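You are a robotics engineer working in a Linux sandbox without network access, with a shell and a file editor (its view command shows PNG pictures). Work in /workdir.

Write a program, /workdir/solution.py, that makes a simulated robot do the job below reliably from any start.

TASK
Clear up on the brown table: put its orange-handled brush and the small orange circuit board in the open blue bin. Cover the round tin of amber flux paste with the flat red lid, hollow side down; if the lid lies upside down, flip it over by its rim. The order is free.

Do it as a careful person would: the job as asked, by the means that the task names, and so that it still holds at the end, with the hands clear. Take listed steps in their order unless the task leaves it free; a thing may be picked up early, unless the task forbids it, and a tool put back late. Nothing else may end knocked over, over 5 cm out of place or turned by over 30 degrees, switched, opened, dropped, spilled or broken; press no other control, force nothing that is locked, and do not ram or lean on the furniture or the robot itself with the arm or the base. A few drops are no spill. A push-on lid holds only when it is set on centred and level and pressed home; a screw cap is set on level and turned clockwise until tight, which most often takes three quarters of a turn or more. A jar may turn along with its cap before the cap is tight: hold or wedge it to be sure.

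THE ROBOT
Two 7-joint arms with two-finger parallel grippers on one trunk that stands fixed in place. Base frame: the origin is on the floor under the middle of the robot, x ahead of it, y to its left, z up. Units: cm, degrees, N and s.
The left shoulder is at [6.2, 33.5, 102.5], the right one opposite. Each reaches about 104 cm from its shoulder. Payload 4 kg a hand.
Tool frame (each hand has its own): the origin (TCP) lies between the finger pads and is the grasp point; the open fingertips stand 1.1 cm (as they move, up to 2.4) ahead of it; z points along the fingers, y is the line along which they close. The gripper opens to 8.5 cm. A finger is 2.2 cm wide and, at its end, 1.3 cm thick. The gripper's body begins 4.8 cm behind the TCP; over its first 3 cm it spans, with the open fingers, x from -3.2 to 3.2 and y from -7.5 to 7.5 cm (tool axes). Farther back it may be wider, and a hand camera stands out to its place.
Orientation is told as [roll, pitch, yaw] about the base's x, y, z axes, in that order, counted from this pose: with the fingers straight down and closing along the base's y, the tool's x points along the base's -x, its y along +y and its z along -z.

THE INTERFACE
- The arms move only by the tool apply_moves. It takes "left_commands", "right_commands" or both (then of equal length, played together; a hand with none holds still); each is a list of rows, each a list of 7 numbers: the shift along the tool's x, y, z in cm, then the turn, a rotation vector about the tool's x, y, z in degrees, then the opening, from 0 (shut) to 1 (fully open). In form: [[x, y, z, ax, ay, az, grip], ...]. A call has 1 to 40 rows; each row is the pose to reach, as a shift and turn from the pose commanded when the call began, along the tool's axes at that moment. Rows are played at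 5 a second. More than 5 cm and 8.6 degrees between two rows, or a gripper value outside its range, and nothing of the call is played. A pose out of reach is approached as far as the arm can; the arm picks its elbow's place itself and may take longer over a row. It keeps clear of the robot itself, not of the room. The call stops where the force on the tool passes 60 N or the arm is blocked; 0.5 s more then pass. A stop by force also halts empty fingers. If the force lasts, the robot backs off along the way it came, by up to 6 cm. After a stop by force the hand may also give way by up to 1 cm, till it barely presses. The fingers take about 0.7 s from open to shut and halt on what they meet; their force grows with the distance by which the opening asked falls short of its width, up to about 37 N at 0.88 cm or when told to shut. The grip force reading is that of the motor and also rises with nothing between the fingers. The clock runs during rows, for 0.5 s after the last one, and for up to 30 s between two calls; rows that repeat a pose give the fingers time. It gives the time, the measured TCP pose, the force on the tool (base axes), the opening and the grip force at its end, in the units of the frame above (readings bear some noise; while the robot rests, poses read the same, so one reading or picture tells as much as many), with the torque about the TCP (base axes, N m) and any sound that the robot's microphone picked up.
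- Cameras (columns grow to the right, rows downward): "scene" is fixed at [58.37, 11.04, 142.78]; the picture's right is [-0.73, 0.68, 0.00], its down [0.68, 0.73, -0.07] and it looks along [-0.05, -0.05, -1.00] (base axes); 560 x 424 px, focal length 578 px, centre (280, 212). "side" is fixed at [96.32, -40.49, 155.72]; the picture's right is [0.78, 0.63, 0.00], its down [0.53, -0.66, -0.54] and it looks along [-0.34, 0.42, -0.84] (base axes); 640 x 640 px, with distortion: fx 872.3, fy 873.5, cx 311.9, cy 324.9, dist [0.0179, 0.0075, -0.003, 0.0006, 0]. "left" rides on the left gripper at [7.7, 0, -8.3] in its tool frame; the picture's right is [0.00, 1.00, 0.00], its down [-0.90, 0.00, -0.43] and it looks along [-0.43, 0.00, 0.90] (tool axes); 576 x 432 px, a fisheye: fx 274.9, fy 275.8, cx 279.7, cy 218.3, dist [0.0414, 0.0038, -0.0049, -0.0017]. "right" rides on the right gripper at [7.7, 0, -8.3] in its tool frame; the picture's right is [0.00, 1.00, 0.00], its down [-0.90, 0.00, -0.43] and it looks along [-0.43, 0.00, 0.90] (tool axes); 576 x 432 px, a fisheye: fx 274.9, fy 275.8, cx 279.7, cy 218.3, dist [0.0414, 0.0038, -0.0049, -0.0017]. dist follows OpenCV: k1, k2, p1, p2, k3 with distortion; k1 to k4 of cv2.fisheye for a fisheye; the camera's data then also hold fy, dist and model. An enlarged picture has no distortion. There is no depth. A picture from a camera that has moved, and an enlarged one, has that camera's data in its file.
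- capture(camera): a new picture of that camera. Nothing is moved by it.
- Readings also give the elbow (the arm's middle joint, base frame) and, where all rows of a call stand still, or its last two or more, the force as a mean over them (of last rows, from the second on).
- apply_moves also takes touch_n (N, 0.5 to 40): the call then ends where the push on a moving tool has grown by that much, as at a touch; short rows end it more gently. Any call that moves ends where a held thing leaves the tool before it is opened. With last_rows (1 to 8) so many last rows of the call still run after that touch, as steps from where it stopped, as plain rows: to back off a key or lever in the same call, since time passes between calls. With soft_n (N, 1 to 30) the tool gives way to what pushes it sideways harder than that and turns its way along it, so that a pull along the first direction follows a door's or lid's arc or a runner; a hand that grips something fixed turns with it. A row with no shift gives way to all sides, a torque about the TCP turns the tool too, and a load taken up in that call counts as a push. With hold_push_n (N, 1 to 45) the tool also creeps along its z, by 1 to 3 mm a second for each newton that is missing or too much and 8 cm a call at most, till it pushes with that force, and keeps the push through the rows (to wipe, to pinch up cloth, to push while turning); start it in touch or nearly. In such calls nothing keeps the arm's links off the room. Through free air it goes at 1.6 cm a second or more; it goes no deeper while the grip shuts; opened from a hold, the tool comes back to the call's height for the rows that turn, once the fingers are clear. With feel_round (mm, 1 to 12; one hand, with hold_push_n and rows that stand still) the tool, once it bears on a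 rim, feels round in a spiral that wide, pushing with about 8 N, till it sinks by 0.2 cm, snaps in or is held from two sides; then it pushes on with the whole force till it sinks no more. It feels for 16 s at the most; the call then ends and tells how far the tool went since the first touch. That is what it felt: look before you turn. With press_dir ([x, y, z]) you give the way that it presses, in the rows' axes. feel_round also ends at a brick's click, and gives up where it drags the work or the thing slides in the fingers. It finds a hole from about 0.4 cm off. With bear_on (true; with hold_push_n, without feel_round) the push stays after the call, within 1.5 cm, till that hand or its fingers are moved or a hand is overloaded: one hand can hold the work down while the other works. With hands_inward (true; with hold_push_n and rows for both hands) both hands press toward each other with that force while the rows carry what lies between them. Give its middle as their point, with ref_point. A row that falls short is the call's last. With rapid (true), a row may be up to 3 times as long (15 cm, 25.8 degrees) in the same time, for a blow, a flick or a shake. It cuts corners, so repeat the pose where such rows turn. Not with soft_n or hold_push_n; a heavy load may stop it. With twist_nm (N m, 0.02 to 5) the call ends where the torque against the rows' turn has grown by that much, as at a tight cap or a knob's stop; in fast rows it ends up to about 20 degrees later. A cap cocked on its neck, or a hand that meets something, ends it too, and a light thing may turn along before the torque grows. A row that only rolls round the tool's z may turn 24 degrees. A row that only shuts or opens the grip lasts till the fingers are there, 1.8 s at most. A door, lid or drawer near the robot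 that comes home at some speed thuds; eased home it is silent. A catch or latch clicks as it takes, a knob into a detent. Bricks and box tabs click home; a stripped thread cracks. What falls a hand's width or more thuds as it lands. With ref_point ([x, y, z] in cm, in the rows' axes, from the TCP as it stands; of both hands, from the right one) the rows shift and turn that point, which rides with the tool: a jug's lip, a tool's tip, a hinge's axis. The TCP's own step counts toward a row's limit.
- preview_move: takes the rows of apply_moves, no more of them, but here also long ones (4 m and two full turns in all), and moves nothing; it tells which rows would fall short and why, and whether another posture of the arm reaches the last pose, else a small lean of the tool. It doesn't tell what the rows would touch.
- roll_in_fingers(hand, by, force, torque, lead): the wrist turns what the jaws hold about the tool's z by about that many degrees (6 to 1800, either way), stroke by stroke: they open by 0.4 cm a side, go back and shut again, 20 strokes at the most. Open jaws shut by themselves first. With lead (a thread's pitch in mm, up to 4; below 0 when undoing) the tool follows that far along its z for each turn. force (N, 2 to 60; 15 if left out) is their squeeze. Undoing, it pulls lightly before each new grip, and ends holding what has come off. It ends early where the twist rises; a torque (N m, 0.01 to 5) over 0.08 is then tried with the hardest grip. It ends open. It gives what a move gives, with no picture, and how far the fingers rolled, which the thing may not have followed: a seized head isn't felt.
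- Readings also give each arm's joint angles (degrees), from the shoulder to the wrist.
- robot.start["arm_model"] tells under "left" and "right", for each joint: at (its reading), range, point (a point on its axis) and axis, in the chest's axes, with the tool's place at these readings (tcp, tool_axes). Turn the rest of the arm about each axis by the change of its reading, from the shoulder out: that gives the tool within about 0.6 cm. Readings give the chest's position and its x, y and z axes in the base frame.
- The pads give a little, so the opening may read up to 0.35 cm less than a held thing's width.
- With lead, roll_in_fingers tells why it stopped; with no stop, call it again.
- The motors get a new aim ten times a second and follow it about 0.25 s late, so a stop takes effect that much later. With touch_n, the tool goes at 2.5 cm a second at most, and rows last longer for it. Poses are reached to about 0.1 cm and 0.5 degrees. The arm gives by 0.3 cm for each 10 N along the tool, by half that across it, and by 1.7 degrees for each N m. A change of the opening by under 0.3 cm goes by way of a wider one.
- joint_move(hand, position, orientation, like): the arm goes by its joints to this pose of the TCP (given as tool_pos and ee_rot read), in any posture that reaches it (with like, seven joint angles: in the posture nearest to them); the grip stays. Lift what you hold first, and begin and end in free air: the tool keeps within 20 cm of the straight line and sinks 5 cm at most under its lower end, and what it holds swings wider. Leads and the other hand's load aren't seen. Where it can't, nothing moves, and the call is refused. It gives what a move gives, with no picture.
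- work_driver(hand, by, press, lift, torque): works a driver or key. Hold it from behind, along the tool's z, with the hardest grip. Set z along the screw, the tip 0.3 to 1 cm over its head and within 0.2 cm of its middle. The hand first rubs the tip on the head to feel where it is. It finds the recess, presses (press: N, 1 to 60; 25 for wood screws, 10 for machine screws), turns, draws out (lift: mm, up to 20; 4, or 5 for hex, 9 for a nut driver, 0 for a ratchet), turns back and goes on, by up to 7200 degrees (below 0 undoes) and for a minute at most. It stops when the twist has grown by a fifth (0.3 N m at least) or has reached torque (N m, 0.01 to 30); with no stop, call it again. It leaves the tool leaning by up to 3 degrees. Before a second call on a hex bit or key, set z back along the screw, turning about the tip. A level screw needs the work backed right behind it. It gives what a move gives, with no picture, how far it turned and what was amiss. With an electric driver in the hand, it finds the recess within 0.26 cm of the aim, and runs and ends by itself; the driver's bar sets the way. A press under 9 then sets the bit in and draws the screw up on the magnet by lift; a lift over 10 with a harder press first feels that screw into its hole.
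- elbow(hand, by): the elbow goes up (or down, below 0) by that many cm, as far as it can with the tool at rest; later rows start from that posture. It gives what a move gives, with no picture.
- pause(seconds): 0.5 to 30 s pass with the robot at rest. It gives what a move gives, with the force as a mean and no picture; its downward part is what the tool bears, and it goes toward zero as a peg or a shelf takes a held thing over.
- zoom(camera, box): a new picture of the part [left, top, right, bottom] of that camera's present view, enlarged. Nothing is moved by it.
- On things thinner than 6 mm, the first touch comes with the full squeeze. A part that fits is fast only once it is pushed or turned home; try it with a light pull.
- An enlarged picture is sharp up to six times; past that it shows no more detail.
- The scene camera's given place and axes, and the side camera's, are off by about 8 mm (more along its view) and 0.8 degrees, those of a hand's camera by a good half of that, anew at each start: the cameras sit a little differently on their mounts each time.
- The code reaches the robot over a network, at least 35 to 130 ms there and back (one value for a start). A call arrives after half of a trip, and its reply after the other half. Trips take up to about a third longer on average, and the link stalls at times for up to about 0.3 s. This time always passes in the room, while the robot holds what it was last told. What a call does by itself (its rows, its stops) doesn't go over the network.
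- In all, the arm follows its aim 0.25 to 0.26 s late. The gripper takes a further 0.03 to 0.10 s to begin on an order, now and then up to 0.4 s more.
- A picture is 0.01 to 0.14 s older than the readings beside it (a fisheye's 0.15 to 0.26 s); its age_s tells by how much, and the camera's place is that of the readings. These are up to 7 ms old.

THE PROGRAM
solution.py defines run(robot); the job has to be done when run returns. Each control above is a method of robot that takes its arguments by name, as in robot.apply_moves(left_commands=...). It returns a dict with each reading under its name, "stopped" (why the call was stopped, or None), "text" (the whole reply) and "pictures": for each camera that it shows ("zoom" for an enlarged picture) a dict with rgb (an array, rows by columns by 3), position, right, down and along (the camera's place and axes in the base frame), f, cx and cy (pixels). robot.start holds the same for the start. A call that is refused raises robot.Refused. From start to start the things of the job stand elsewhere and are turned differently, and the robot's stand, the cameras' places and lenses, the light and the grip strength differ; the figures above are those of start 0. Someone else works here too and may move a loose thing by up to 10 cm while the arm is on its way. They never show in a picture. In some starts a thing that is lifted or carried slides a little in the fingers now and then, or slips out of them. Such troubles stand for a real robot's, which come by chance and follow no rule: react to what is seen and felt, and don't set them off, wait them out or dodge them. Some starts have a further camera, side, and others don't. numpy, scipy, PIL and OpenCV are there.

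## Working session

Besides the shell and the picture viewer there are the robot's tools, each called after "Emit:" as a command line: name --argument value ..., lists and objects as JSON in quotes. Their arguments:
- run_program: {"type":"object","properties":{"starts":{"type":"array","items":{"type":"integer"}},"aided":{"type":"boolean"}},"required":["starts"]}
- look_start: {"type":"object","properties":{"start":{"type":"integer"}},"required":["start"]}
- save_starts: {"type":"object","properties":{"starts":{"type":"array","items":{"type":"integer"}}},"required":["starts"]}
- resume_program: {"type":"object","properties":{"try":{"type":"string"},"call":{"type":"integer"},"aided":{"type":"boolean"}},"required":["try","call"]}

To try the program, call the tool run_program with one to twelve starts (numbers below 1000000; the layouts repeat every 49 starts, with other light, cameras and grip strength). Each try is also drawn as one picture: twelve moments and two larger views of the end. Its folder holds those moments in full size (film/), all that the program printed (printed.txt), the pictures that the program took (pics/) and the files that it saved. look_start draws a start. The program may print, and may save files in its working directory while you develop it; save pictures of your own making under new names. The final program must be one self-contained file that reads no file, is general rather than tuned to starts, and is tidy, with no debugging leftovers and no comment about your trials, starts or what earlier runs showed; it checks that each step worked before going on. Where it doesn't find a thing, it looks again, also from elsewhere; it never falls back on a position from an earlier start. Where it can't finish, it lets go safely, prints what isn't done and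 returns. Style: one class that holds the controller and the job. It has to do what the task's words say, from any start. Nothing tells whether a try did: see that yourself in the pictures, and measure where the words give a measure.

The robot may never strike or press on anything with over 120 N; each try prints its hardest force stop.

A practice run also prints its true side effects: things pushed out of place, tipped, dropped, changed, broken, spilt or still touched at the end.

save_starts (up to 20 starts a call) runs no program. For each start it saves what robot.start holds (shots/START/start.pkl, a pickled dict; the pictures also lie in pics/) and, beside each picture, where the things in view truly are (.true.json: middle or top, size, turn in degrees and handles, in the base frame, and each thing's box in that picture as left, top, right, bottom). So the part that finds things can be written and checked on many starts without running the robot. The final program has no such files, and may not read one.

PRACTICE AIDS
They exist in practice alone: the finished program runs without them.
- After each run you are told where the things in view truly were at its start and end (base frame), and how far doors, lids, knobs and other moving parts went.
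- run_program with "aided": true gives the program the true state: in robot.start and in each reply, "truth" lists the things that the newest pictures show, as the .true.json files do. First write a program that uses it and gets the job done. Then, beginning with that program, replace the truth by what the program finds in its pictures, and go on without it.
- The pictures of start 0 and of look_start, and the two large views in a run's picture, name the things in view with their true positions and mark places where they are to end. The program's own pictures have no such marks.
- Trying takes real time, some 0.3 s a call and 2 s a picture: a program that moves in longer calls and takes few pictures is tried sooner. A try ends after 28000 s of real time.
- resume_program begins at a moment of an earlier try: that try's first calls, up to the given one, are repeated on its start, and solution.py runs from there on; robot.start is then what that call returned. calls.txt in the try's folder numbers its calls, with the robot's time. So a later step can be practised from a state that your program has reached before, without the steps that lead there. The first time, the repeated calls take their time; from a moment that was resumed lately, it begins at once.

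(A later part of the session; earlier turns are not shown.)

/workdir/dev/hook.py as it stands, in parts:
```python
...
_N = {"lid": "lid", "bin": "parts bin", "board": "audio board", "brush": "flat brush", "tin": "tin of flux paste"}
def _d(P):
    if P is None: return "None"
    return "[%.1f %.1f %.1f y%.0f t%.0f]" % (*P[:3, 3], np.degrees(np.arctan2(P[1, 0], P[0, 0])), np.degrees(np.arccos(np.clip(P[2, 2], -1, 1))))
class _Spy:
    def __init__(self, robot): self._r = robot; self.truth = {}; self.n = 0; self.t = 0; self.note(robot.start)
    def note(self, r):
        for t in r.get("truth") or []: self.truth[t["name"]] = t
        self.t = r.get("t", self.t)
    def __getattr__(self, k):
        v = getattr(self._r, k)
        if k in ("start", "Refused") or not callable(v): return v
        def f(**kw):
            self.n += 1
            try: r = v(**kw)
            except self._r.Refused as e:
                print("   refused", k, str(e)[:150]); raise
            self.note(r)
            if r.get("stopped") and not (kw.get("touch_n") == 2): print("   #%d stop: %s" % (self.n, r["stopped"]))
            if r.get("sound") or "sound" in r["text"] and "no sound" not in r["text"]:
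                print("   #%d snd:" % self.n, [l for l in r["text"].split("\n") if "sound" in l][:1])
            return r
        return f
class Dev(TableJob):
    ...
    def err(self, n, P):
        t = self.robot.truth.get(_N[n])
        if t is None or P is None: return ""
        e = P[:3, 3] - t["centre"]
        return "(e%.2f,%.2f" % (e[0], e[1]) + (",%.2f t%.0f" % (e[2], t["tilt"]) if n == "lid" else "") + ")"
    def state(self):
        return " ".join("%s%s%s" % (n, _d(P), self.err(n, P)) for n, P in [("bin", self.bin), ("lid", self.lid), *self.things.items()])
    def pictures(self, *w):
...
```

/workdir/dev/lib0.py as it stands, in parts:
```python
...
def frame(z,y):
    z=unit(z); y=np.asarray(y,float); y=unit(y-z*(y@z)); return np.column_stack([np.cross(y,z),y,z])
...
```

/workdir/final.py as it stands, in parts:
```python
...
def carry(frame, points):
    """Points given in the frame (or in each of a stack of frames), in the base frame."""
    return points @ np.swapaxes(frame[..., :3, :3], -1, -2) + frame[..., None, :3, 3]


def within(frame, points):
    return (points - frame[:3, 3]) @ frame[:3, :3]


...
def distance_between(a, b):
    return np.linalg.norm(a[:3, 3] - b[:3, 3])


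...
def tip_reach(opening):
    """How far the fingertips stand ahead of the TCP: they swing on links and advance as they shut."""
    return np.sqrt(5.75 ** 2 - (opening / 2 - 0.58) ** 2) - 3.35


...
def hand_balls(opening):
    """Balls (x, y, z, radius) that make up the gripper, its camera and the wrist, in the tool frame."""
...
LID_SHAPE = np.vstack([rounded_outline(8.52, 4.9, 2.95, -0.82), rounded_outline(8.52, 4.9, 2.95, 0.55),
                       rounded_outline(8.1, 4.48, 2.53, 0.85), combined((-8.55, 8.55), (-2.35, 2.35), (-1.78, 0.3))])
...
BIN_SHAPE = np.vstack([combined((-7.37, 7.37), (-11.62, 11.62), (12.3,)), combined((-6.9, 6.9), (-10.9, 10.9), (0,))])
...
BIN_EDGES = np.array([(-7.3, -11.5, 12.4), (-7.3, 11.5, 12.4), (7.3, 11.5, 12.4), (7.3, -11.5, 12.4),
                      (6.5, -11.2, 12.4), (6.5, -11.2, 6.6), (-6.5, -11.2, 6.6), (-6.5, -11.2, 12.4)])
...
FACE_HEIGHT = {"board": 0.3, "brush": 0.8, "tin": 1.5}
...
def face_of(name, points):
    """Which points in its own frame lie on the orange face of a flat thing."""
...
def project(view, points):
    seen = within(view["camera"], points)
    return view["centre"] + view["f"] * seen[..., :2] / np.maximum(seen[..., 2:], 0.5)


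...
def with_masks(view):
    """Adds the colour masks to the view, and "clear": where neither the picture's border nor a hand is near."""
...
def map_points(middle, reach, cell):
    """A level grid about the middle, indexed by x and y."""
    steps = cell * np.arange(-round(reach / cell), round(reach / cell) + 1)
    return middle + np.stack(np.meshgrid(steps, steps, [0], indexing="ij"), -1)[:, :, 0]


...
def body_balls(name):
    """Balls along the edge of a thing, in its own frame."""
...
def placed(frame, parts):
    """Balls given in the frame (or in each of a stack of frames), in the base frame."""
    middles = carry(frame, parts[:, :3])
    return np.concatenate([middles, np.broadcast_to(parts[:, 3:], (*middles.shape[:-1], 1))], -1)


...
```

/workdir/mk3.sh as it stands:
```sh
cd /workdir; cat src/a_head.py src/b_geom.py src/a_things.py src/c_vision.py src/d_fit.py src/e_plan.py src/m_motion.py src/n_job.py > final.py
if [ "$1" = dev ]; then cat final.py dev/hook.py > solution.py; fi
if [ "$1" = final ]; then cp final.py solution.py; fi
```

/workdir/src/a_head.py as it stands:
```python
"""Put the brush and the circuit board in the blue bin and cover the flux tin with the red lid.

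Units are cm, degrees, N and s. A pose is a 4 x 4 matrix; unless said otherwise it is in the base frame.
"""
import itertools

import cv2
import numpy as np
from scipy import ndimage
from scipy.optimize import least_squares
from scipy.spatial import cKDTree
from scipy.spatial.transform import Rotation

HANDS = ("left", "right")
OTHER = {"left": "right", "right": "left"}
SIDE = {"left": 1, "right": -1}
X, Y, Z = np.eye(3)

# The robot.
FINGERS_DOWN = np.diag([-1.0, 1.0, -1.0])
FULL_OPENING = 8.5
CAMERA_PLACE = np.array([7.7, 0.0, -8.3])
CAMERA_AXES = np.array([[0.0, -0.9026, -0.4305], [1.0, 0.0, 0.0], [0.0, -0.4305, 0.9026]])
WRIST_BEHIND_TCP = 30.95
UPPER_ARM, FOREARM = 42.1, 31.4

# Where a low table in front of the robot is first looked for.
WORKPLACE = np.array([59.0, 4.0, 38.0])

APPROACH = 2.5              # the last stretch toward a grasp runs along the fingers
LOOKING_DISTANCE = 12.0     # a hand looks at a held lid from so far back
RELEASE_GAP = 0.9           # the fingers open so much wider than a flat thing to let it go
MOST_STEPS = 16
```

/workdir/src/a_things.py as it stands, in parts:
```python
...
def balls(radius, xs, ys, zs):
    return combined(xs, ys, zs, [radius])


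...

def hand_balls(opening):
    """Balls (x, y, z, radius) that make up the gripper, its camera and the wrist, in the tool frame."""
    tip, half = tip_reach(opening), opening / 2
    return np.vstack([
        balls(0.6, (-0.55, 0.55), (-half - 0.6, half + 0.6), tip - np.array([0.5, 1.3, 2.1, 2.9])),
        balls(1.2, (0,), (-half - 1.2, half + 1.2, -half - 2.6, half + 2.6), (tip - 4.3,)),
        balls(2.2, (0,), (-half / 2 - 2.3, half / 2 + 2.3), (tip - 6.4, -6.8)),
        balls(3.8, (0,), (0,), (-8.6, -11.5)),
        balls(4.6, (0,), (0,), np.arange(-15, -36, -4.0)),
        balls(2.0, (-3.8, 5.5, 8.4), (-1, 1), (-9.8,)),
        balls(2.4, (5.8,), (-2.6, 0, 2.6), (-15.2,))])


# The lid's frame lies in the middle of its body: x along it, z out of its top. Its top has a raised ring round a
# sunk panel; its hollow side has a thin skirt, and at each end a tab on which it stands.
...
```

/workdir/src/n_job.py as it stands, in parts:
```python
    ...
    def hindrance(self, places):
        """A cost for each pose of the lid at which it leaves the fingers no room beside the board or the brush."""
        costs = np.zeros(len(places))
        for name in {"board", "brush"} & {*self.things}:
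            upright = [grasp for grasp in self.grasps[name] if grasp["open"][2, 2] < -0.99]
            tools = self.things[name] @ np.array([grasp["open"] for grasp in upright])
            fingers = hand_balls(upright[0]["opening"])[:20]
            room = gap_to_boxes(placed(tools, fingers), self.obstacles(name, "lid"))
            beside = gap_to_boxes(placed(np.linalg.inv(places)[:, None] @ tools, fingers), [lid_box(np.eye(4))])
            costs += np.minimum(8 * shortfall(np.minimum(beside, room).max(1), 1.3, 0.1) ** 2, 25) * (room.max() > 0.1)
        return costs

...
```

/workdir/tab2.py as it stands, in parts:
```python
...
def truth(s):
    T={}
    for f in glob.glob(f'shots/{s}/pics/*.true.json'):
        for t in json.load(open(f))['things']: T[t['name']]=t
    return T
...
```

Emit:
run_program --starts '[6,2,3,14]' --aided true

```text
start 6: the program ran to its end; ended at 562 s after 312 calls; force stops 0; side effects: none; picture: runs/016_start6/film.png
truly, at the start (base frame, cm): flat brush middle [49.1, -2.3, 38.5], turned 16.0 degrees; parts bin middle [64.3, 13.7, 44.2], turned 107.0 degrees; audio board middle [55.1, -7.5, 38.7], turned -89.0 degrees; lid middle [59.0, 12.7, 51.8], turned -90.0 degrees; tin of flux paste middle [68.9, -4.9, 38.8], turned -74.0 degrees; piece of sleeving middle [44.7, -10.4, 38.3]; brass lug middle [49.5, -6.2, 38.1], turned -89.0 degrees; screw middle [42.2, -2.4, 38.3], turned -170.0 degrees; fan rotor middle [56.3, -43.0, 39.4], turned to -0.0 degrees (shut 0.0, open 360.0)
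truly, at the end (base frame, cm): flat brush middle [64.0, 14.6, 40.0], turned 31.0 degrees; parts bin middle [64.3, 13.7, 44.2], turned 107.0 degrees; audio board middle [67.0, 14.5, 39.1], turned -103.0 degrees; lid middle [69.4, -5.0, 39.8], turned -90.0 degrees; tin of flux paste middle [68.9, -4.9, 38.8], turned -74.0 degrees; piece of sleeving middle [44.7, -10.4, 38.3]; brass lug middle [48.8, -6.3, 38.1], turned -80.0 degrees; fan rotor middle [56.3, -43.0, 39.4], turned to -0.0 degrees (shut 0.0, open 360.0)
truly, parts that move: fan rotor turns from 0 (shut) to 360 (open) degrees: -0 at the start, -0 to -0 on the way, -0 at the end; fan head turns from 0 (shut) to 25 (open) degrees: -0 at the start, -0 to -0 on the way, -0 at the end
 -2.5 37.7 y22 t0](e0.05,0.05) stowed [] clutter 38
#219 t387 fetch board ['12.6 l T', '13.1 l T', '13.9 l T']
#226 t400 glance v30 bin[64.3 13.7 37.7 y106 t0](e0.04,0.02) lid[69.4 -4.9 39.9 y90 t3](e-0.01,0.06,0.13 t0) board[54.9 -7.2 37.7 y9 t0](e0.05,0.15) brush[49.2 -2.5 37.7 y22 t0](e0.15,0.05)
#227 t403 pinch left tool [55.9 -7.1 39.3 y9 t162] in thing [0.95 0.   2.05] [ 0.31  0.   -0.95]
#229 t407   feel True short [-0.5  -0.08  1.85]
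Trying again: the fingers met something too early
#229 t407 recover ['fetch:1393', 'fetch:1186', 'pinch:1396', 'pinch:1122']
#242 t433 survey v32 bin[64.4 13.7 37.7 y106 t0](e0.06,0.02) lid[69.4 -4.9 39.9 y90 t3](e-0.01,0.07,0.14 t0) board[54.9 -7.2 37.7 y10 t0](e0.05,0.15) brush[49.2 -2.6 37.7 y23 t0](e0.15,0.05) stowed [] clutter 38
#242 t433 fetch board ['12.5 l T', '14.0 l T', '14.7 l T']
#249 t447 glance v33 bin[64.4 13.7 37.7 y106 t0](e0.06,0.02) lid[69.4 -4.9 39.9 y90 t3](e-0.01,0.07,0.14 t0) board[54.9 -7.2 37.7 y9 t0](e0.05,0.15) brush[49.2 -2.6 37.7 y23 t0](e0.15,0.05)
#250 t450 pinch left tool [55.9 -7.1 39.3 y9 t162] in thing [0.95 0.   2.05] [ 0.31  0.   -0.95]
#252 t455   feel True short [-0.14 -0.23  0.77]
#254 t458   felt [-0.11 -0.02  0.34] w 6.21
#261 t468 glance v34 bin[64.4 13.7 37.7 y106 t0](e0.06,0.02) lid[69.4 -4.9 39.9 y90 t3](e-0.01,0.07,0.14 t0) brush[49.2 -2.4 37.7 y25 t0](e0.25,0.15)
#261 t468 set_down board [67.2 14.6 38.1 y-14 t0] True tool [68.1 14.3 40.2 y-14 t162]
#264 t480   feel True short [0.02 0.07 0.65]
#277 t498 survey v36 bin[64.3 13.7 37.7 y106 t0](e0.03,0.00) lid[69.4 -4.9 39.9 y90 t3](e-0.03,0.06,0.14 t0) brush[49.0 -2.5 37.7 y25 t0](e0.05,0.05) stowed ['board'] clutter 52
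#277 t498 fetch brush ['4.5 l T', '5.0 l T', '6.9 l T']
#283 t506 glance v37 bin[64.3 13.7 37.7 y106 t0](e0.03,0.00) lid[69.4 -4.9 39.9 y90 t3](e-0.03,0.06,0.14 t0) brush[49.1 -2.4 37.7 y25 t0](e0.15,0.15)
#284 t509 pinch left tool [45.1 -4.4 40.0 y-155 t180] in thing [-4.5  0.   2.4] [ 0.  0. -1.]
#286 t514   feel True short [-0.   -0.06  0.79]
#288 t518   felt [0.   0.   0.37] w 1.94
#295 t529 glance v38 bin[64.3 13.7 37.7 y106 t0](e0.03,0.00) lid[69.4 -4.9 39.9 y90 t3](e-0.03,0.06,0.14 t0)
#295 t529 set_down brush [64.0 14.7 39.4 y31 t10] True tool [60.6 12.5 42.5 y-149 t170]
#298 t542   feel False short [-0.08  0.03  0.01]
#310 t558 survey v40 bin[64.3 13.7 37.7 y106 t0](e0.04,0.02) lid[69.4 -4.9 39.9 y90 t3](e-0.01,0.08,0.12 t0) stowed ['board', 'brush'] clutter 53
The job is done.
#312 t562 end cpu 80

start 2: the program ran to its end; ended at 370 s after 206 calls; force stops 0; side effects: none; picture: runs/016_start2/film.png
truly, at the start (base frame, cm): flat brush middle [49.1, 2.7, 38.5], turned 16.0 degrees; parts bin middle [68.5, 17.5, 44.2], turned 0.0 degrees; audio board middle [55.1, -2.5, 38.7], turned -89.0 degrees; lid middle [51.1, 17.5, 38.8], turned -90.0 degrees; tin of flux paste middle [65.5, -0.3, 38.8], turned 111.0 degrees; piece of sleeving middle [44.7, -5.4, 38.3]; brass lug middle [49.5, -1.2, 38.1], turned -89.0 degrees; brown table middle [55.9, 9.1, 19.0], turned -90.0 degrees; fan rotor middle [56.3, -38.0, 39.4], turned to -0.0 degrees (shut 0.0, open 360.0)
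truly, at the end (base frame, cm): flat brush middle [67.4, 17.6, 40.5], turned 106.0 degrees; parts bin middle [68.5, 17.5, 44.2], turned 0.0 degrees; audio board middle [68.6, 14.3, 39.1], turned -148.0 degrees; lid middle [65.6, 0.0, 39.8], turned -179.0 degrees; tin of flux paste middle [65.5, -0.3, 38.8], turned 111.0 degrees; fan rotor middle [56.3, -38.0, 39.4], turned to -0.0 degrees (shut 0.0, open 360.0); piece of sleeving middle [44.7, -5.4, 38.3]; brass lug middle [49.5, -1.2, 38.1], turned -89.0 degrees
truly, parts that move: fan rotor turns from 0 (shut) to 360 (open) degrees: -0 at the start, -0 to -0 on the way, -0 at the end; fan head turns from 0 (shut) to 25 (open) degrees: -0 at the start, -0 to -0 on the way, -0 at the end
h brush ['6.2 l T', '6.4 l T', '6.8 l T']
#114 t204 glance v14 bin[68.6 17.4 38.0 y-0 t0](e0.06,-0.08) lid[51.1 17.4 38.9 y90 t179](e0.02,-0.09,0.09 t180) tin[65.7 -0.2 38.0 y0 t0](e0.15,0.05) brush[49.2 2.6 38.0 y15 t0](e0.15,-0.05)
#115 t207 pinch left tool [44.9 1.5 40.3 y15 t180] in thing [-4.5  0.   2.4] [ 0.  0. -1.]
#117 t213   feel True short [0.02 0.04 0.57]
#119 t216   felt [0.   0.   0.15] w 1.96
#126 t227 glance v15 bin[68.6 17.4 38.0 y-0 t0](e0.06,-0.08) lid[51.1 17.4 38.9 y90 t179](e0.02,-0.09,0.09 t180) tin[65.7 -0.1 38.0 y0 t0](e0.15,0.15)
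#126 t227 set_down brush [67.6 17.4 39.6 y105 t10] True tool [68.6 13.5 42.7 y105 t170]
#129 t240   feel False short [-0.01  0.09 -0.01]
#143 t265 survey v17 bin[68.6 17.4 38.0 y-0 t0](e0.05,-0.06) lid[51.1 17.4 38.9 y90 t179](e0.03,-0.07,0.09 t180) tin[65.6 -0.3 38.0 y0 t0](e0.05,-0.05) stowed ['board', 'brush'] clutter 55
#143 t265 fetch lid ['3.0 l H', '3.5 l H', '3.6 l H']
#149 t273 glance v18 bin[68.6 17.4 38.0 y-0 t0](e0.05,-0.06) lid[51.1 17.4 38.9 y90 t179](e0.03,-0.07,0.09 t180) tin[65.7 -0.1 38.0 y0 t0](e0.15,0.15)
#150 t275 pinch left tool [51.2 9.0 40.9 y-179 t178] in thing [-8.46  0.   -2.21] [0. 0. 1.]
#152 t281   feel True short [0.04 0.02 0.64]
#154 t284   felt [-0.01 -0.    0.21] w 0.36
#159 t290 glance v19 bin[68.6 17.4 38.0 y-0 t0](e0.05,-0.06) lidNone tin[65.6 -0.2 38.0 y0 t0](e0.05,0.05)
#159 t290 load moved 0.29 cm 1.9 deg [51.0 17.3 53.7 y91 t179] (e0.09,-0.03,-0.12 t179) w 0.36
#159 t290 hand_over
#169 t308 load moved 0.18 cm 1.2 deg [53.9 0.1 59.0 y-179 t90] (e-0.01,-0.01,-0.04 t90) w 0.36
#170 t310 pinch right tool [54.1 -2.0 64.5 y1 t110] in thing [-2.1  -5.06  2.45] [ 0.    0.36 -0.93]
#172 t315   feel True short [ 0.04 -0.2   0.06]
#174 t318   felt [ 0.02  0.2  -0.07] w 1.40
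#182 t327 glance v21 bin[68.6 17.4 38.0 y-0 t0](e0.05,-0.06) lidNone tin[65.7 -0.1 38.0 y0 t0](e0.15,0.15)
#182 t327 load moved 0.25 cm 0.8 deg [54.0 0.1 58.9 y-179 t90] (e0.02,-0.14,-0.05 t89) w 1.36
#189 t340 glance v22 bin[68.6 17.4 38.0 y-0 t0](e0.05,-0.06) lidNone tin[65.6 -0.5 38.0 y0 t0](e0.05,-0.25)
#189 t340 load moved 0.11 cm 1.5 deg [65.6 -0.2 54.9 y-1 t1] (e-0.00,-0.10,0.08 t2) w 1.36
#189 t340 set_down lid [65.7 -0.1 39.8 y0 t0] True tool [63.8 -5.1 42.1 y-179 t160]
#192 t353   feel True short [-0.01  0.04  0.44]
#204 t366 survey v24 bin[68.6 17.5 38.0 y-0 t0](e0.07,-0.02) lid[65.6 -0.1 40.0 y1 t1](e0.04,-0.08,0.18 t0) stowed ['board', 'brush'] clutter 58
The job is done.
#206 t370 end cpu 49

start 3: the program ran to its end; ended at 104 s after 85 calls; force stops 0; side effects: spares box/cap is still touched; picture: runs/016_start3/film.png
truly, at the start (base frame, cm): flat brush middle [54.1, 2.7, 38.5], turned 16.0 degrees; parts bin middle [67.1, 21.4, 44.2], turned 81.0 degrees; audio board middle [59.1, -7.6, 38.7], turned -99.0 degrees; lid middle [63.5, 18.5, 46.5], turned -99.0 degrees; tin of flux paste middle [69.5, -2.6, 38.8], turned 84.0 degrees; piece of sleeving middle [49.7, -5.4, 38.3]; brass lug middle [54.5, -1.2, 38.1], turned -89.0 degrees; screw middle [47.2, 2.6, 38.3], turned -170.0 degrees; fan rotor middle [61.3, -38.0, 39.4], turned to -0.0 degrees (shut 0.0, open 360.0)
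truly, at the end (base frame, cm): flat brush middle [54.1, 2.7, 38.5], turned 16.0 degrees; parts bin middle [67.1, 21.3, 44.2], turned 82.0 degrees; audio board middle [59.1, -7.6, 38.7], turned -99.0 degrees; lid middle [52.0, 20.7, 78.7], turned 93.0 degrees; tin of flux paste middle [69.5, -2.6, 38.8], turned 84.0 degrees; piece of sleeving middle [49.7, -5.4, 38.3]; fan rotor middle [61.3, -38.0, 39.4], turned to -0.0 degrees (shut 0.0, open 360.0); brass lug middle [54.5, -1.2, 38.1], turned -89.0 degrees
truly, parts that move: fan rotor turns from 0 (shut) to 360 (open) degrees: -0 at the start, -0 to -0 on the way, -0 at the end; fan head turns from 0 (shut) to 25 (open) degrees: -0 at the start, -0 to -0 on the way, -0 at the end
ver:1238', 'measure_load:1398', 'measure_load:1197', 'measure_lid:948']
#63 t78 glance v13 bin[67.4 21.5 38.0 y80 t0](e0.27,0.22) lidNone tin[69.5 -2.6 38.0 y0 t0](e0.05,0.00) board[59.2 -7.4 38.0 y173 t0](e0.15,0.20) brush[54.4 2.7 38.0 y14 t0](e0.25,0.00)
Trying again: the lid is not where it was expected
#63 t78 recover ['deliver:1238', 'measure_load:1398', 'measure_load:1197', 'measure_lid:948']
#66 t80 glance v14 bin[67.4 21.5 38.0 y80 t0](e0.27,0.22) lidNone tin[69.5 -2.6 38.0 y0 t0](e0.05,0.00) board[59.2 -7.4 38.0 y173 t0](e0.15,0.20) brush[54.4 2.7 38.0 y14 t0](e0.25,0.00)
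Trying again: the lid is not where it was expected
#66 t80 recover ['deliver:1238', 'measure_load:1398', 'measure_load:1197', 'measure_lid:948']
#69 t82 glance v15 bin[67.4 21.5 38.0 y80 t0](e0.27,0.22) lidNone tin[69.5 -2.6 38.0 y0 t0](e0.05,0.00) board[59.2 -7.4 38.0 y173 t0](e0.15,0.20) brush[54.4 2.7 38.0 y14 t0](e0.25,0.00)
Trying again: the lid is not where it was expected
#69 t82 recover ['deliver:1238', 'measure_load:1398', 'measure_load:1197', 'measure_lid:948']
#72 t85 glance v16 bin[67.4 21.5 38.0 y80 t0](e0.27,0.22) lidNone tin[69.5 -2.6 38.0 y0 t0](e0.05,0.00) board[59.2 -7.3 38.0 y173 t0](e0.15,0.30) brush[54.4 2.7 38.0 y14 t0](e0.25,0.00)
Trying again: the lid is not where it was expected
#72 t85 recover ['deliver:1238', 'measure_load:1398', 'measure_load:1197', 'measure_lid:948']
#75 t88 glance v17 bin[67.4 21.5 38.0 y80 t0](e0.27,0.22) lidNone tin[69.5 -2.6 38.0 y0 t0](e0.05,0.00) board[59.2 -7.4 38.0 y173 t0](e0.15,0.20) brush[54.4 2.7 38.0 y14 t0](e0.25,0.00)
Trying again: the lid is not where it was expected
#75 t88 recover ['deliver:1238', 'measure_load:1398', 'measure_load:1197', 'measure_lid:948']
#78 t90 glance v18 bin[67.4 21.5 38.0 y80 t0](e0.27,0.22) lidNone tin[69.5 -2.6 38.0 y0 t0](e0.05,0.00) board[59.2 -7.4 38.0 y173 t0](e0.15,0.20) brush[54.4 2.7 38.0 y14 t0](e0.25,0.00)
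Trying again: the lid is not where it was expected
#78 t90 recover ['deliver:1238', 'measure_load:1398', 'measure_load:1197', 'measure_lid:948']
#81 t92 glance v19 bin[67.4 21.5 38.0 y80 t0](e0.27,0.22) lidNone tin[69.5 -2.6 38.0 y0 t0](e0.05,0.00) board[59.2 -7.4 38.0 y173 t0](e0.15,0.20) brush[54.4 2.7 38.0 y14 t0](e0.25,0.00)
Trying again: the lid is not where it was expected
#81 t92 recover ['deliver:1238', 'measure_load:1398', 'measure_load:1197', 'measure_lid:948']
Not done: the board is not in the bin; the brush is not in the bin; the tin is not covered
#85 t104 end cpu 30

start 14: the program ran to its end; ended at 438 s after 561 calls; force stops 0; side effects: none; picture: runs/016_start14/film.png
truly, at the start (base frame, cm): flat brush middle [49.1, -2.3, 38.5], turned 16.0 degrees; parts bin middle [63.2, 16.7, 44.2], turned -116.0 degrees; audio board middle [60.4, -13.8, 38.7], turned -84.0 degrees; lid middle [65.1, 15.5, 39.2], turned -35.0 degrees; tin of flux paste middle [66.8, -4.5, 38.8], turned 76.0 degrees; piece of sleeving middle [44.7, -10.4, 38.3]; brass lug middle [49.5, -6.2, 38.1], turned -89.0 degrees; fan rotor middle [56.3, -43.0, 39.4], turned to -0.0 degrees (shut 0.0, open 360.0)
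truly, at the end (base frame, cm): flat brush middle [63.5, 17.3, 39.7], turned -13.0 degrees; parts bin middle [63.2, 16.7, 44.2], turned -115.0 degrees; audio board middle [61.0, 18.9, 39.1], turned -84.0 degrees; lid middle [66.7, -4.5, 39.8], turned -30.0 degrees; tin of flux paste middle [66.8, -4.5, 38.8], turned 76.0 degrees; piece of sleeving middle [44.7, -10.4, 38.3]; brass lug middle [49.5, -6.2, 38.1], turned -89.0 degrees; fan rotor middle [56.3, -43.0, 39.4], turned to -0.0 degrees (shut 0.0, open 360.0); screw middle [42.2, -2.4, 38.3], turned -170.0 degrees
truly, parts that move: fan rotor turns from 0 (shut) to 360 (open) degrees: -0 at the start, -0 to -0 on the way, -0 at the end; small pliers handle turns from 0 (shut) to 30 (open) degrees: 0 at the start, 0 to 0 on the way, 0 at the end; fan head turns from 0 (shut) to 25 (open) degrees: -0 at the start, -0 to -0 on the way, -0 at the end
ound no way there; nothing moved
   refused joint_move it found no way there; nothing moved
   refused joint_move it found no way there; nothing moved
   refused joint_move it found no way there; nothing moved
   refused joint_move it found no way there; nothing moved
   refused joint_move it found no way there; nothing moved
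   refused joint_move it found no way there; nothing moved
   refused joint_move it found no way there; nothing moved
   refused joint_move it found no way there; nothing moved
   refused joint_move it found no way there; nothing moved
   refused joint_move it found no way there; nothing moved
   refused joint_move it found no way there; nothing moved
   refused joint_move it found no way there; nothing moved
   refused joint_move it found no way there; nothing moved
#495 t320 glance v19 bin[63.3 16.6 37.9 y-116 t0](e0.07,-0.10) lid[66.7 -4.6 39.7 y-31 t1](e0.04,-0.14,-0.06 t0) board[60.4 -13.7 37.9 y5 t0](e-0.05,0.15) brush[49.0 -2.3 37.9 y17 t0](e-0.05,-0.05)
#496 t323 pinch right tool [61.6 -13.5 39.3 y5 t171] in thing [1.22 0.   1.94] [ 0.16  0.   -0.99]
#498 t328   feel True short [ 0.07 -0.08  0.59]
#500 t332   felt [-0.02 -0.    0.15] w 6.23
#507 t342 glance v20 bin[63.3 16.6 37.9 y-116 t0](e0.07,-0.10) lid[66.7 -4.6 39.7 y-31 t1](e0.04,-0.14,-0.06 t0) brush[49.0 -2.0 37.9 y16 t0](e-0.05,0.25)
#507 t342 set_down board [61.0 18.8 39.6 y4 t16] True tool [61.8 18.4 41.7 y2 t157]
#510 t352   feel True short [-0.15  0.02  1.57]
#523 t370 survey v22 bin[63.2 16.6 37.9 y-115 t0](e0.01,-0.11) lid[66.7 -4.6 39.8 y-31 t1](e0.03,-0.13,-0.03 t0) brush[49.1 -2.3 37.9 y15 t0](e0.05,-0.05) stowed ['board'] clutter 55
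#523 t370 fetch brush ['5.2 l T', '5.8 l T', '5.9 l T']
#531 t382 glance v23 bin[63.2 16.6 37.9 y-115 t0](e0.01,-0.11) lid[66.7 -4.6 39.8 y-31 t1](e0.03,-0.13,-0.03 t0) brush[49.2 -2.2 37.9 y16 t0](e0.15,0.05)
#532 t385 pinch left tool [46.5 -3.0 40.4 y16 t171] in thing [-2.88  0.    2.54] [ 0.16  0.   -0.99]
#534 t390   feel True short [-0.12  0.12  0.61]
#536 t393   felt [-0.03 -0.01  0.2 ] w 1.71
#543 t404 glance v24 bin[63.2 16.6 37.9 y-115 t0](e0.01,-0.11) lid[66.7 -4.6 39.8 y-31 t1](e0.03,-0.13,-0.03 t0)
#543 t404 set_down brush [63.6 17.5 39.6 y-10 t10] True tool [61.2 17.9 42.6 y-10 t179]
#546 t417   feel False short [-0.1  -0.05  0.  ]
#559 t434 survey v26 bin[63.2 16.6 37.9 y-116 t0](e0.01,-0.12) lid[66.7 -4.6 39.8 y149 t1](e0.04,-0.12,-0.02 t0) stowed ['board', 'brush'] clutter 52
The job is done.
#561 t438 end cpu 73
```

```bash
cd /workdir && python3 - <<'E'
s=open('dev/hook.py').read()
s=s.replace("class _Spy:","_log = open('log.txt', 'w')\n_print = print\ndef print(*a, **k):\n    _print(*a, file=_log, flush=True)\n    if str(a[0]).startswith(('Trying', 'Not done', 'The job')): _print(str(a[0])[:20], *[str(x)[:60] for x in a[1:]])\nclass _Spy:")
s=s.replace('''    def state(self):
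        return " ".join("%s%s%s" % (n, _d(P), self.err(n, P)) for n, P in [("bin", self.bin), ("lid", self.lid), *self.things.items()])''','''    last = {}
    def state(self):
        o = []
        for n, P in [("bin", self.bin), ("lid", self.lid), *self.things.items()]:
            if P is None: continue
            q = self.last.get(n); e = self.err(n, P); t = self.robot.truth.get(_N[n])
            big = t is not None and np.abs(P[:3, 3] - t["centre"])[:2].max() > 0.35
            if q is None or distance_between(q, P) > 0.5 or big: o.append("%s%s%s" % (n, _d(P), e)); self.last[n] = P
            else: o.append(n[:2])
        return " ".join(o)''')
open('dev/hook.py','w').write(s)
E
cut -c1-230 runs/016_start6/printed.txt | head -40 | sed 's/bin\[[^)]*)//' ; head -12 runs/016_start3/printed.txt | cut -c1-200;  grep -v refused runs/016_start14/printed.txt | head -32 | cut -c1-200| sed 's/bin\[[^)]*)//'
```

```text
#21 t22 survey v3  lid[59.0 12.7 51.7 y-90 t5](e0.04,0.00,-0.09 t4) tin[69.0 -4.8 37.7 y0 t0](e0.15,0.05) board[55.2 -7.4 37.7 y1 t0](e0.05,0.15) brush[49.2 -2.2 37.7 y17 t0](e0.15,0.05) stow
#21 t22 fetch lid ['4.0 r T', '4.0 r T', '4.2 r T']
#31 t45 glance v4  lid[59.0 12.7 51.7 y-90 t5](e0.04,0.00,-0.09 t4) tin[69.2 -5.0 37.7 y0 t0](e0.35,-0.15) board[55.2 -7.4 37.7 y-179 t0](e0.15,0.15) brush[49.1 -2.2 37.7 y17 t0](e0.05,0.05)
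Trying again: the lid is not where it was expected
#31 t45 recover ['fetch:1393', 'fetch:1172', 'measure_lid:948']
#40 t56 survey v6  lid[59.0 12.7 51.7 y-90 t4](e0.01,-0.02,-0.06 t4) tin[69.0 -4.8 37.7 y0 t0](e0.15,0.05) board[55.1 -7.3 37.7 y3 t0](e0.05,0.15) brush[49.1 -2.2 37.7 y17 t0](e0.05,0.05) sto
#40 t56 fetch lid ['5.2 r T', '5.3 r T', '5.3 r T']
#48 t67 glance v7  lid[59.0 12.7 51.7 y-90 t4](e0.01,-0.02,-0.06 t4) tin[69.2 -5.0 37.7 y0 t0](e0.35,-0.15) board[55.2 -7.5 37.7 y-179 t0](e0.15,0.05) brush[49.1 -2.3 37.7 y17 t0](e0.05,-0.05
#49 t70 pinch right tool [54.1 10.5 54.1 y-90 t164] in thing [ 2.1  -4.81  2.64] [ 0.    0.24 -0.97]
#51 t75   feel True short [-0.12  0.15  0.58]
#53 t78   felt [-0.05  0.01  0.17] w 1.28
#58 t81 glance v8  lidNone tin[69.2 -5.0 37.7 y0 t0](e0.35,-0.15) board[55.2 -7.4 37.7 y2 t0](e0.15,0.15) brush[49.1 -2.2 37.7 y17 t0](e0.05,0.05)
#58 t81 load moved 0.17 cm 1.0 deg [58.8 12.6 55.0 y-89 t3] (e0.01,-0.13,-0.04 t4) w 1.28
#63 t87 glance v9  lidNone tin[69.2 -5.3 37.7 y0 t0](e0.25,-0.45) board[55.2 -7.5 37.7 y3 t0](e0.15,0.05) brush[49.2 -2.3 37.7 y17 t0](e0.15,-0.05)
#63 t87 load moved 0.24 cm 0.9 deg [69.1 -4.8 54.8 y-90 t1] (e-0.23,0.05,0.10 t1) w 1.28
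#63 t87 set_down lid [69.2 -5.0 39.6 y-90 t0] True tool [64.6 -7.4 42.1 y-90 t165]
#66 t100   feel True short [0.03 0.09 0.61]
#78 t114 survey v11  lid[69.4 -5.0 40.0 y90 t3](e-0.00,0.05,0.15 t0) board[55.1 -7.5 37.7 y3 t0](e0.05,0.05) brush[49.2 -2.2 37.7 y17 t0](e0.15,0.05) stowed [] clutter 38
#78 t114 fetch board ['9.4 l T', '10.4 l T', '10.9 l T']
#85 t130 glance v12  lid[69.4 -5.0 40.0 y90 t3](e-0.00,0.05,0.15 t0) board[55.2 -7.3 37.7 y1 t0](e0.05,0.15) brush[49.2 -2.2 37.7 y17 t0](e0.15,0.05)
#86 t133 pinch left tool [56.3 -7.3 39.3 y1 t162] in thing [0.95 0.   2.05] [ 0.31  0.   -0.95]
   #87 stop: stopped in row 2 (left hand): the force on the tool changed by as much as was asked; the commanded pose now lies on the row's line, as far along as the tool got
Trying again: the left hand did not arrive (stopped in row 2 (left hand): the force on the tool changed by as much as was asked; the commanded pose now lies on the row's line, as far along as the tool got)
#87 t136 recover ['fetch:1393', 'fetch:1186', 'pinch:1396', 'pinch:1118', 'must_move:753']
#98 t152 survey v14  lid[69.4 -4.9 39.9 y90 t3](e-0.01,0.06,0.13 t0) board[55.1 -7.5 37.7 y3 t0](e0.05,0.05) brush[49.4 -2.4 37.7 y17 t0](e0.05,0.05) stowed [] clutter 39
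#98 t152 fetch board ['11.5 l T', '12.1 l T', '12.1 l T']
#106 t169 glance v15  lid[69.4 -4.9 39.9 y90 t3](e-0.01,0.06,0.13 t0) board[55.1 -7.4 37.7 y-179 t0](e0.05,0.05) brush[49.5 -2.4 37.7 y17 t0](e0.15,0.05)
#107 t172 pinch left tool [56.3 -7.4 39.3 y1 t162] in thing [0.95 0.   2.05] [ 0.31  0.   -0.95]
#109 t175   feel True short [-0.47  0.02  1.72]
Trying again: the fingers met something too early
#109 t175 recover ['fetch:1393', 'fetch:1186', 'pinch:1396', 'pinch:1122']
#120 t191 survey v17  lid[69.4 -4.9 39.9 y90 t3](e-0.01,0.06,0.13 t0) board[55.1 -7.5 37.7 y3 t0](e0.05,0.05) brush[49.4 -2.4 37.7 y17 t0](e0.15,0.05) stowed [] clutter 41
#120 t191 fetch board ['12.6 l T', '12.6 l T', '13.6 r T']
#128 t208 glance v18  lid[69.4 -4.9 39.9 y90 t3](e-0.01,0.06,0.13 t0) board[55.1 -7.4 37.7 y-179 t0](e0.05,0.05) brush[49.4 -2.4 37.7 y17 t0](e0.15,0.05)
#129 t211 pinch left tool [56.3 -7.4 39.3 y1 t162] in thing [0.95 0.   2.05] [ 0.31  0.   -0.95]
#131 t216   feel True short [-0.36  0.06  0.73]
Trying again: the fingers shut on 0.71 cm, not on 6.30 cm
#133 t219 recover ['fetch:1393', 'fetch:1186', 'pinch:1396', 'pinch:1129']
#145 t237 survey v20  lid[69.4 -5.0 39.9 y90 t3](e0.00,0.05,0.13 t0) board[54.9 -7.2 37.7 y6 t0](e0.05,0.15) brush[49.2 -2.4 37.7 y22 t0](e0.15,0.05) stowed [] clutter 40
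#145 t237 fetch board ['11.8 l T', '12.1 l T', '12.5 l T']
#21 t21 survey v3 bin[67.4 21.5 38.0 y80 t0](e0.27,0.12) lid[63.5 18.7 46.4 y84 t55](e-0.00,0.16,-0.12 t55) tin[69.8 -2.5 38.0 y0 t0](e0.25,0.10) board[59.1 -7.3 38.0 y172 t0](e0.05,0.30) brush[54.2 2
#21 t21 fetch lid ['6.3 l T', '6.6 l T', '8.9 l T']
#29 t41 glance v4 bin[67.4 21.5 38.0 y80 t0](e0.27,0.12) lid[63.5 18.7 46.4 y84 t55](e-0.00,0.16,-0.12 t55) tin[69.8 -2.6 38.0 y0 t0](e0.25,0.00) board[60.9 -8.4 38.0 y34 t0](e1.75,-0.80) brush[54.4 2
#30 t44 pinch left tool [63.2 15.7 54.9 y-7 t139] in thing [-8.51  0.    2.61] [ 0.24  0.   -0.97]
#32 t50   feel True short [0.07 0.2  0.17]
#34 t53   felt [-0.01 -0.1  -0.12] w 1.31
#39 t59 glance v5 bin[67.4 21.5 38.0 y80 t0](e0.27,0.22) lidNone tin[69.5 -2.6 38.0 y0 t0](e0.05,0.00) board[59.2 -7.4 38.0 y173 t0](e0.15,0.20) brush[54.4 2.7 38.0 y14 t0](e0.25,0.00)
Trying again: the lid is not where it was expected
#39 t59 recover ['deliver:1238', 'measure_load:1398', 'measure_load:1197', 'measure_lid:948']
#42 t61 glance v6 bin[67.4 21.5 38.0 y80 t0](e0.27,0.22) lidNone tin[69.5 -2.6 38.0 y0 t0](e0.05,0.00) board[59.2 -7.3 38.0 y173 t0](e0.15,0.30) brush[54.4 2.7 38.0 y14 t0](e0.25,0.00)
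Trying again: the lid is not where it was expected
#42 t61 recover ['deliver:1238', 'measure_load:1398', 'measure_load:1197', 'measure_lid:948']
#21 t21 survey v3  lid[65.2 15.5 39.0 y-35 t179](e0.07,-0.00,-0.20 t180) tin[66.9 -4.7 37.9 y0 t0](e0.15,-0.15) board[60.4 -13.7 37.9 y6 t0](e-0.05,0.15) brush
#21 t21 fetch lid ['7.9 l H', '8.1 l H', '10.3 l H']
#29 t38 glance v4  lid[65.2 15.5 39.0 y-35 t179](e0.07,-0.00,-0.20 t180) tin[66.9 -4.8 37.9 y0 t0](e0.15,-0.25) board[60.4 -13.6 37.9 y6 t0](e0.05,0.25) brush[
#30 t40 pinch left tool [57.3 16.6 41.7 y-64 t162] in thing [-7.09  3.65 -2.63] [0.07 0.32 0.95]
#32 t46   feel True short [0.07 0.11 0.7 ]
#34 t54   felt [0.03 0.08 0.27] w 0.33
#39 t60 glance v5  lidNone tin[66.9 -4.7 37.9 y0 t0](e0.15,-0.15) board[60.4 -13.7 37.9 y6 t0](e0.05,0.15) brush[49.1 -2.3 37.9 y15 t0](e0.05,-0.05)
#39 t60 load moved 2.50 cm 19.6 deg [62.3 17.8 51.9 y-23 t165] (e0.09,0.05,-0.12 t165) w 0.21
#39 t60 hand_over
#56 t113 load moved 0.59 cm 3.3 deg [54.1 4.7 62.9 y16 t101] (e-0.00,0.27,-0.02 t103) w 0.19
#57 t114 pinch right tool [49.7 1.6 70.1 y171 t104] in thing [-9.    0.    2.15] [ 0.47  0.   -0.88]
#59 t119   feel True short [-0.12 -0.73  0.01]
#61 t122   felt [-0.08 -0.28  0.07] w 1.57
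#70 t134 glance v7  lidNone tin[66.9 -4.8 37.9 y0 t0](e0.15,-0.25) board[60.4 -13.7 37.9 y6 t0](e0.05,0.15) brush[49.0 -2.3 37.9 y17 t0](e-0.05,-0.05)
#70 t134 load moved 1.48 cm 12.3 deg [53.7 3.0 63.0 y-8 t90] (e-0.02,-0.03,0.06 t91) w 1.35
#75 t142 glance v8  lidNone tin[66.8 -4.8 37.9 y0 t0](e0.05,-0.25) board[60.4 -13.4 37.9 y5 t0](e-0.05,0.35) brush[49.1 -2.3 37.9 y17 t0](e0.05,-0.05)
#75 t142 load moved 0.26 cm 1.3 deg [66.9 -4.8 54.5 y-30 t2] (e0.16,-0.21,-0.05 t1) w 1.35
#75 t142 set_down lid [66.9 -4.8 39.8 y-30 t0] True tool [59.5 -0.2 42.3 y-121 t163]
#78 t156   feel True short [-0.11  0.1   0.37]
#90 t169 survey v10  lid[66.7 -4.6 39.8 y149 t0](e0.04,-0.12,-0.04 t0) board[60.4 -13.8 37.9 y5 t0](e-0.05,0.05) brush[49.1 -2.3 37.9 y15 t0](e0.05,-0.05) stow
#90 t169 fetch board ['10.5 l T', '11.1 l T', '12.3 l T']
Trying again: no hand gets to the board
#170 t190 recover ['fetch:1393', 'fetch:1169']
#179 t199 survey v12  lid[66.7 -4.6 39.8 y-31 t1](e0.01,-0.14,-0.05 t0) board[60.4 -13.7 37.9 y5 t0](e-0.05,0.15) brush[49.1 -2.3 37.9 y15 t0](e0.05,-0.05) sto
#179 t199 fetch board ['10.6 l T', '11.8 l T', '12.9 l T']
Trying again: no hand gets to the board
#251 t219 recover ['fetch:1393', 'fetch:1169']
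#260 t229 survey v14  lid[66.7 -4.6 39.7 y150 t1](e0.03,-0.14,-0.06 t0) board[60.4 -13.8 37.9 y5 t0](e-0.05,0.05) brush[49.1 -2.3 37.9 y15 t0](e0.05,-0.05) sto
#260 t229 fetch board ['11.4 l T', '12.2 l T', '12.2 l T']
Trying again: no hand gets to the board
#332 t249 recover ['fetch:1393', 'fetch:1169']
#341 t257 survey v16  lid[66.8 -4.6 39.8 y-31 t0](e0.05,-0.12,-0.05 t0) board[60.4 -13.8 37.9 y5 t0](e-0.05,0.05) brush[49.1 -2.3 37.9 y15 t0](e0.05,-0.05) sto
```

```bash
cd /workdir && cat > vw.py <<'E'
import sys,pickle,glob,os,numpy as np
os.system('sh mk3.sh x')
exec(open('final.py').read())
np.set_printoptions(precision=2,suppress=True,linewidth=200)
def load(run,k):
    d=pickle.load(open(glob.glob(f'runs/{run}*/v{int(k):02d}.pkl')[0] if '_' not in run else f'runs/{run}/v{int(k):02d}.pkl','rb'))
    m=d['state']['mount']
    d['views']=[with_masks(v) for v in d['views']]
    return d
def draw(v,st,hands=False,extra=()):
    im=np.ascontiguousarray(v['rgb'][...,::-1]).copy()
    def pts(P,c,r=1):
        for p in project(v,P).clip(-999,9999): cv2.circle(im,(int(round(p[0])),int(round(p[1]))),r,c,-1)
    if st['lid'] is not None: pts(carry(st['lid'],LID_SHAPE),(0,255,0))
    L=st['load']
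    if L:
        P=v['hands'][L['hand']][0]@L['place']
        pts(carry(P,LID_SHAPE if L['name']=='lid' else body_balls(L['name'])[:,:3]),(0,255,255))
    for n,P in st['things'].items():
        g=map_points(np.zeros(3),9,.1); f=face_of(n,g); e=f&~(cv2.erode(f.astype(np.uint8),np.ones((3,3)))>0)
        pts(carry(P,g[e][::5]+FACE_HEIGHT[n]*Z),(255,255,0),0)
    if st['bin'] is not None: pts(carry(st['bin'],np.vstack([BIN_SHAPE,BIN_EDGES])),(255,0,255),2)
    for P in extra: pts(P,(255,255,255))
    cs,_=cv2.findContours(v['clear'],cv2.RETR_LIST,cv2.CHAIN_APPROX_NONE)
    if not hands: cv2.drawContours(im,cs,-1,(200,200,200),1)
    else:
        for T,o in v['hands'].values():
            b=placed(T,hand_balls(o))
            for p,z,r in zip(project(v,b[:,:3]),within(v['camera'],b[:,:3])[:,2],b[:,3]):
                if z>r+2.5: cv2.circle(im,p.astype(int).tolist(),int(v['f']*r/z),(0,255,0),1)
    return im
def sheet(ims,cols,out='v1.png',H=480):
    ims=[cv2.resize(i,(int(i.shape[1]*H/i.shape[0]),H),interpolation=cv2.INTER_AREA) for i in ims]
    W=max(i.shape[1] for i in ims); ims=[cv2.copyMakeBorder(i,0,0,0,W-i.shape[1],0) for i in ims]
    while len(ims)%cols: ims.append(ims[0]*0)
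    cv2.imwrite(out,np.vstack([np.hstack(ims[i:i+cols]) for i in range(0,len(ims),cols)]))
if __name__=='__main__':
    ims=[]; H=int(os.environ.get('H',480))
    for a in sys.argv[1:]:
        p=a.split(':'); d=load(p[0],p[1])
        for i,v in enumerate(d['views']):
            if len(p)<3 or str(i) in p[2]: ims.append(draw(v,d['state'],hands=len(p)>2 and 'h' in p[2]) if not(len(p)>2 and 'r' in p[2]) else v['rgb'][...,::-1])
    sheet(ims,min(len(ims),int(os.environ.get('C',3))),H=H)
E
python3 vw.py 016_start6:4 016_start3:5 016_start6:12
```

```text
(no output)
```

View /workdir/v1.png

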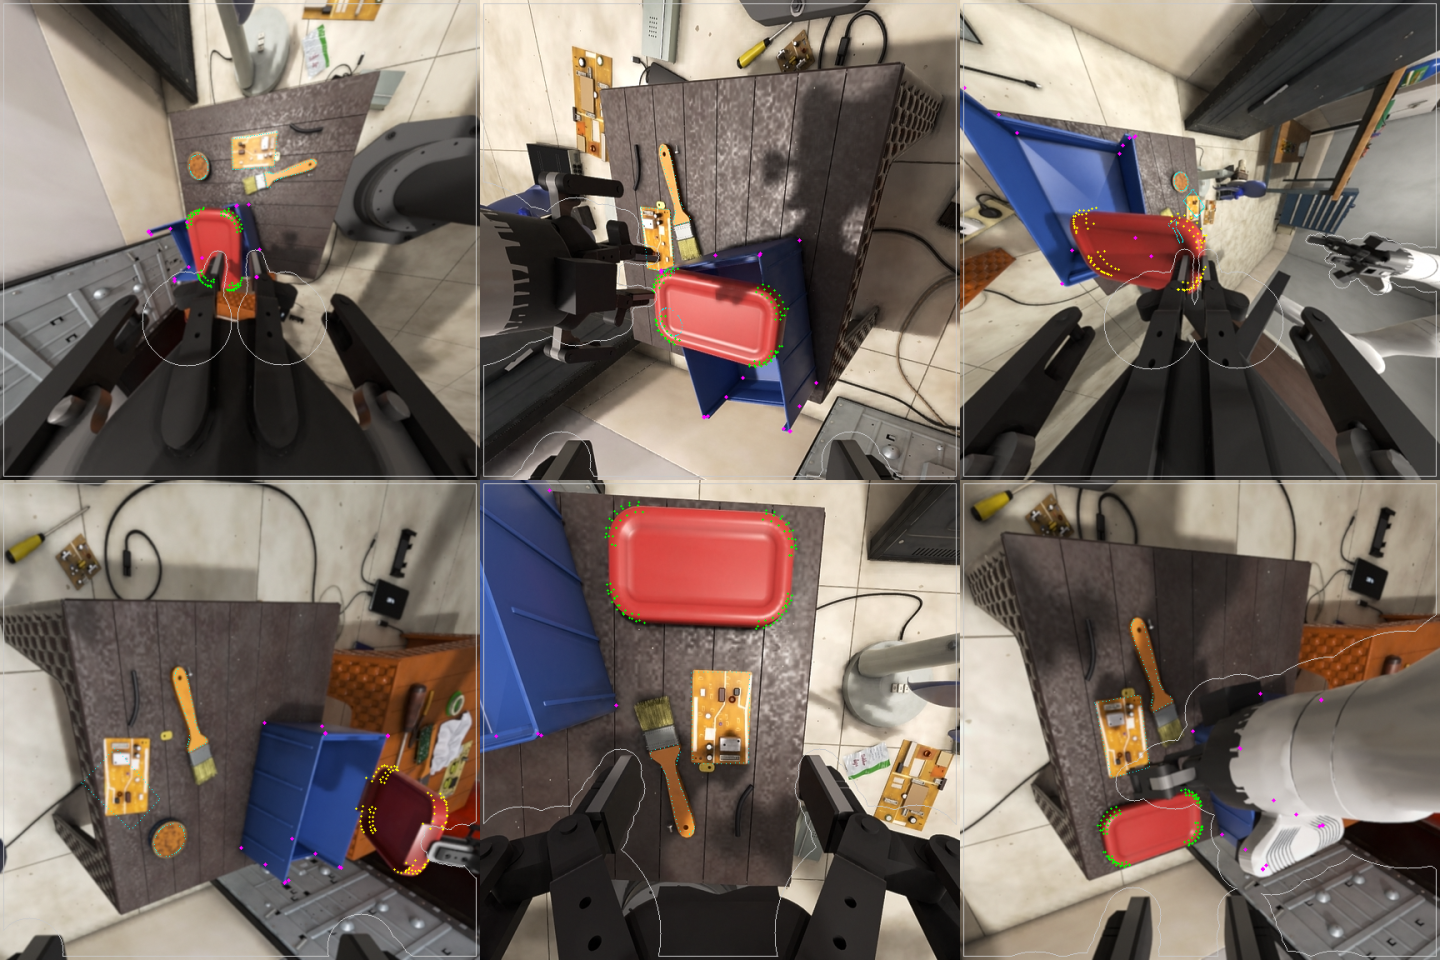

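```bash
cd /workdir && python3 - <<'E'
f='src/a_things.py'
s=open(f).read()
a=s.index('def hand_balls'); b=s.index("# The lid's frame")
s=s[:a]+'''def finger_balls(opening):
    """Balls (x, y, z, radius) that make up the ends of the fingers, in the tool frame."""
    tip, half, sides = tip_reach(opening), opening / 2, np.array([[-1], [1]])
    return np.vstack([balls(0.4, (-0.7, 0.7), (sides * (half + np.array([0.4, 0.9]))).flat, (tip - 0.4,)),
                      balls(0.65, (-0.5, 0.5), sides[:, 0] * (half + 0.65), tip - np.array([1.2, 2.1, 3.0]))])


def hand_balls(opening):
    """Balls that make up the fingers, their links, the gripper's body, its camera and the wrist."""
    knuckle = np.array([opening / 2 + 2.5, tip_reach(opening) - 5.2])
    crank = np.array([5.55 + 0.23 * np.sqrt(max(opening, 0)), -6.4 - 0.28 * opening])
    links = [(*knuckle, 0.95), (*crank, 0.85), (*(knuckle + crank) / 2, 0.9), (*(knuckle - (1.4, -0.8)), 1.1),
             (*(knuckle + (1.3, -7.8)) / 2, 1.6), (*(crank + (3, -8.4)) / 2, 0.9)]
    return np.vstack([
        finger_balls(opening),
        [(x, side * y, z, radius) for y, z, radius in links for side in (-1, 1) for x in (-0.55, 0.55)],
        balls(3.8, (0,), (0,), (-8.6, -11.5)),
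        balls(4.6, (0,), (0,), np.arange(-15, -36, -4.0)),
        balls(2.0, (-3.8, 5.5, 8.4), (-1, 1), (-9.8,)),
        balls(2.4, (5.8,), (-2.6, 0, 2.6), (-15.2,))])


'''+s[b:]
open(f,'w').write(s)
f='src/n_job.py'
s=open(f).read()
s=s.replace('hand_balls(upright[0]["opening"])[:20]','finger_balls(upright[0]["opening"])')
open(f,'w').write(s)
E
H=700 C=2 python3 vw.py 016_start6:4:1h 016_start2:20:0h 016_start6:8:1h 016_start2:20:1h
```

```text
(no output)
```

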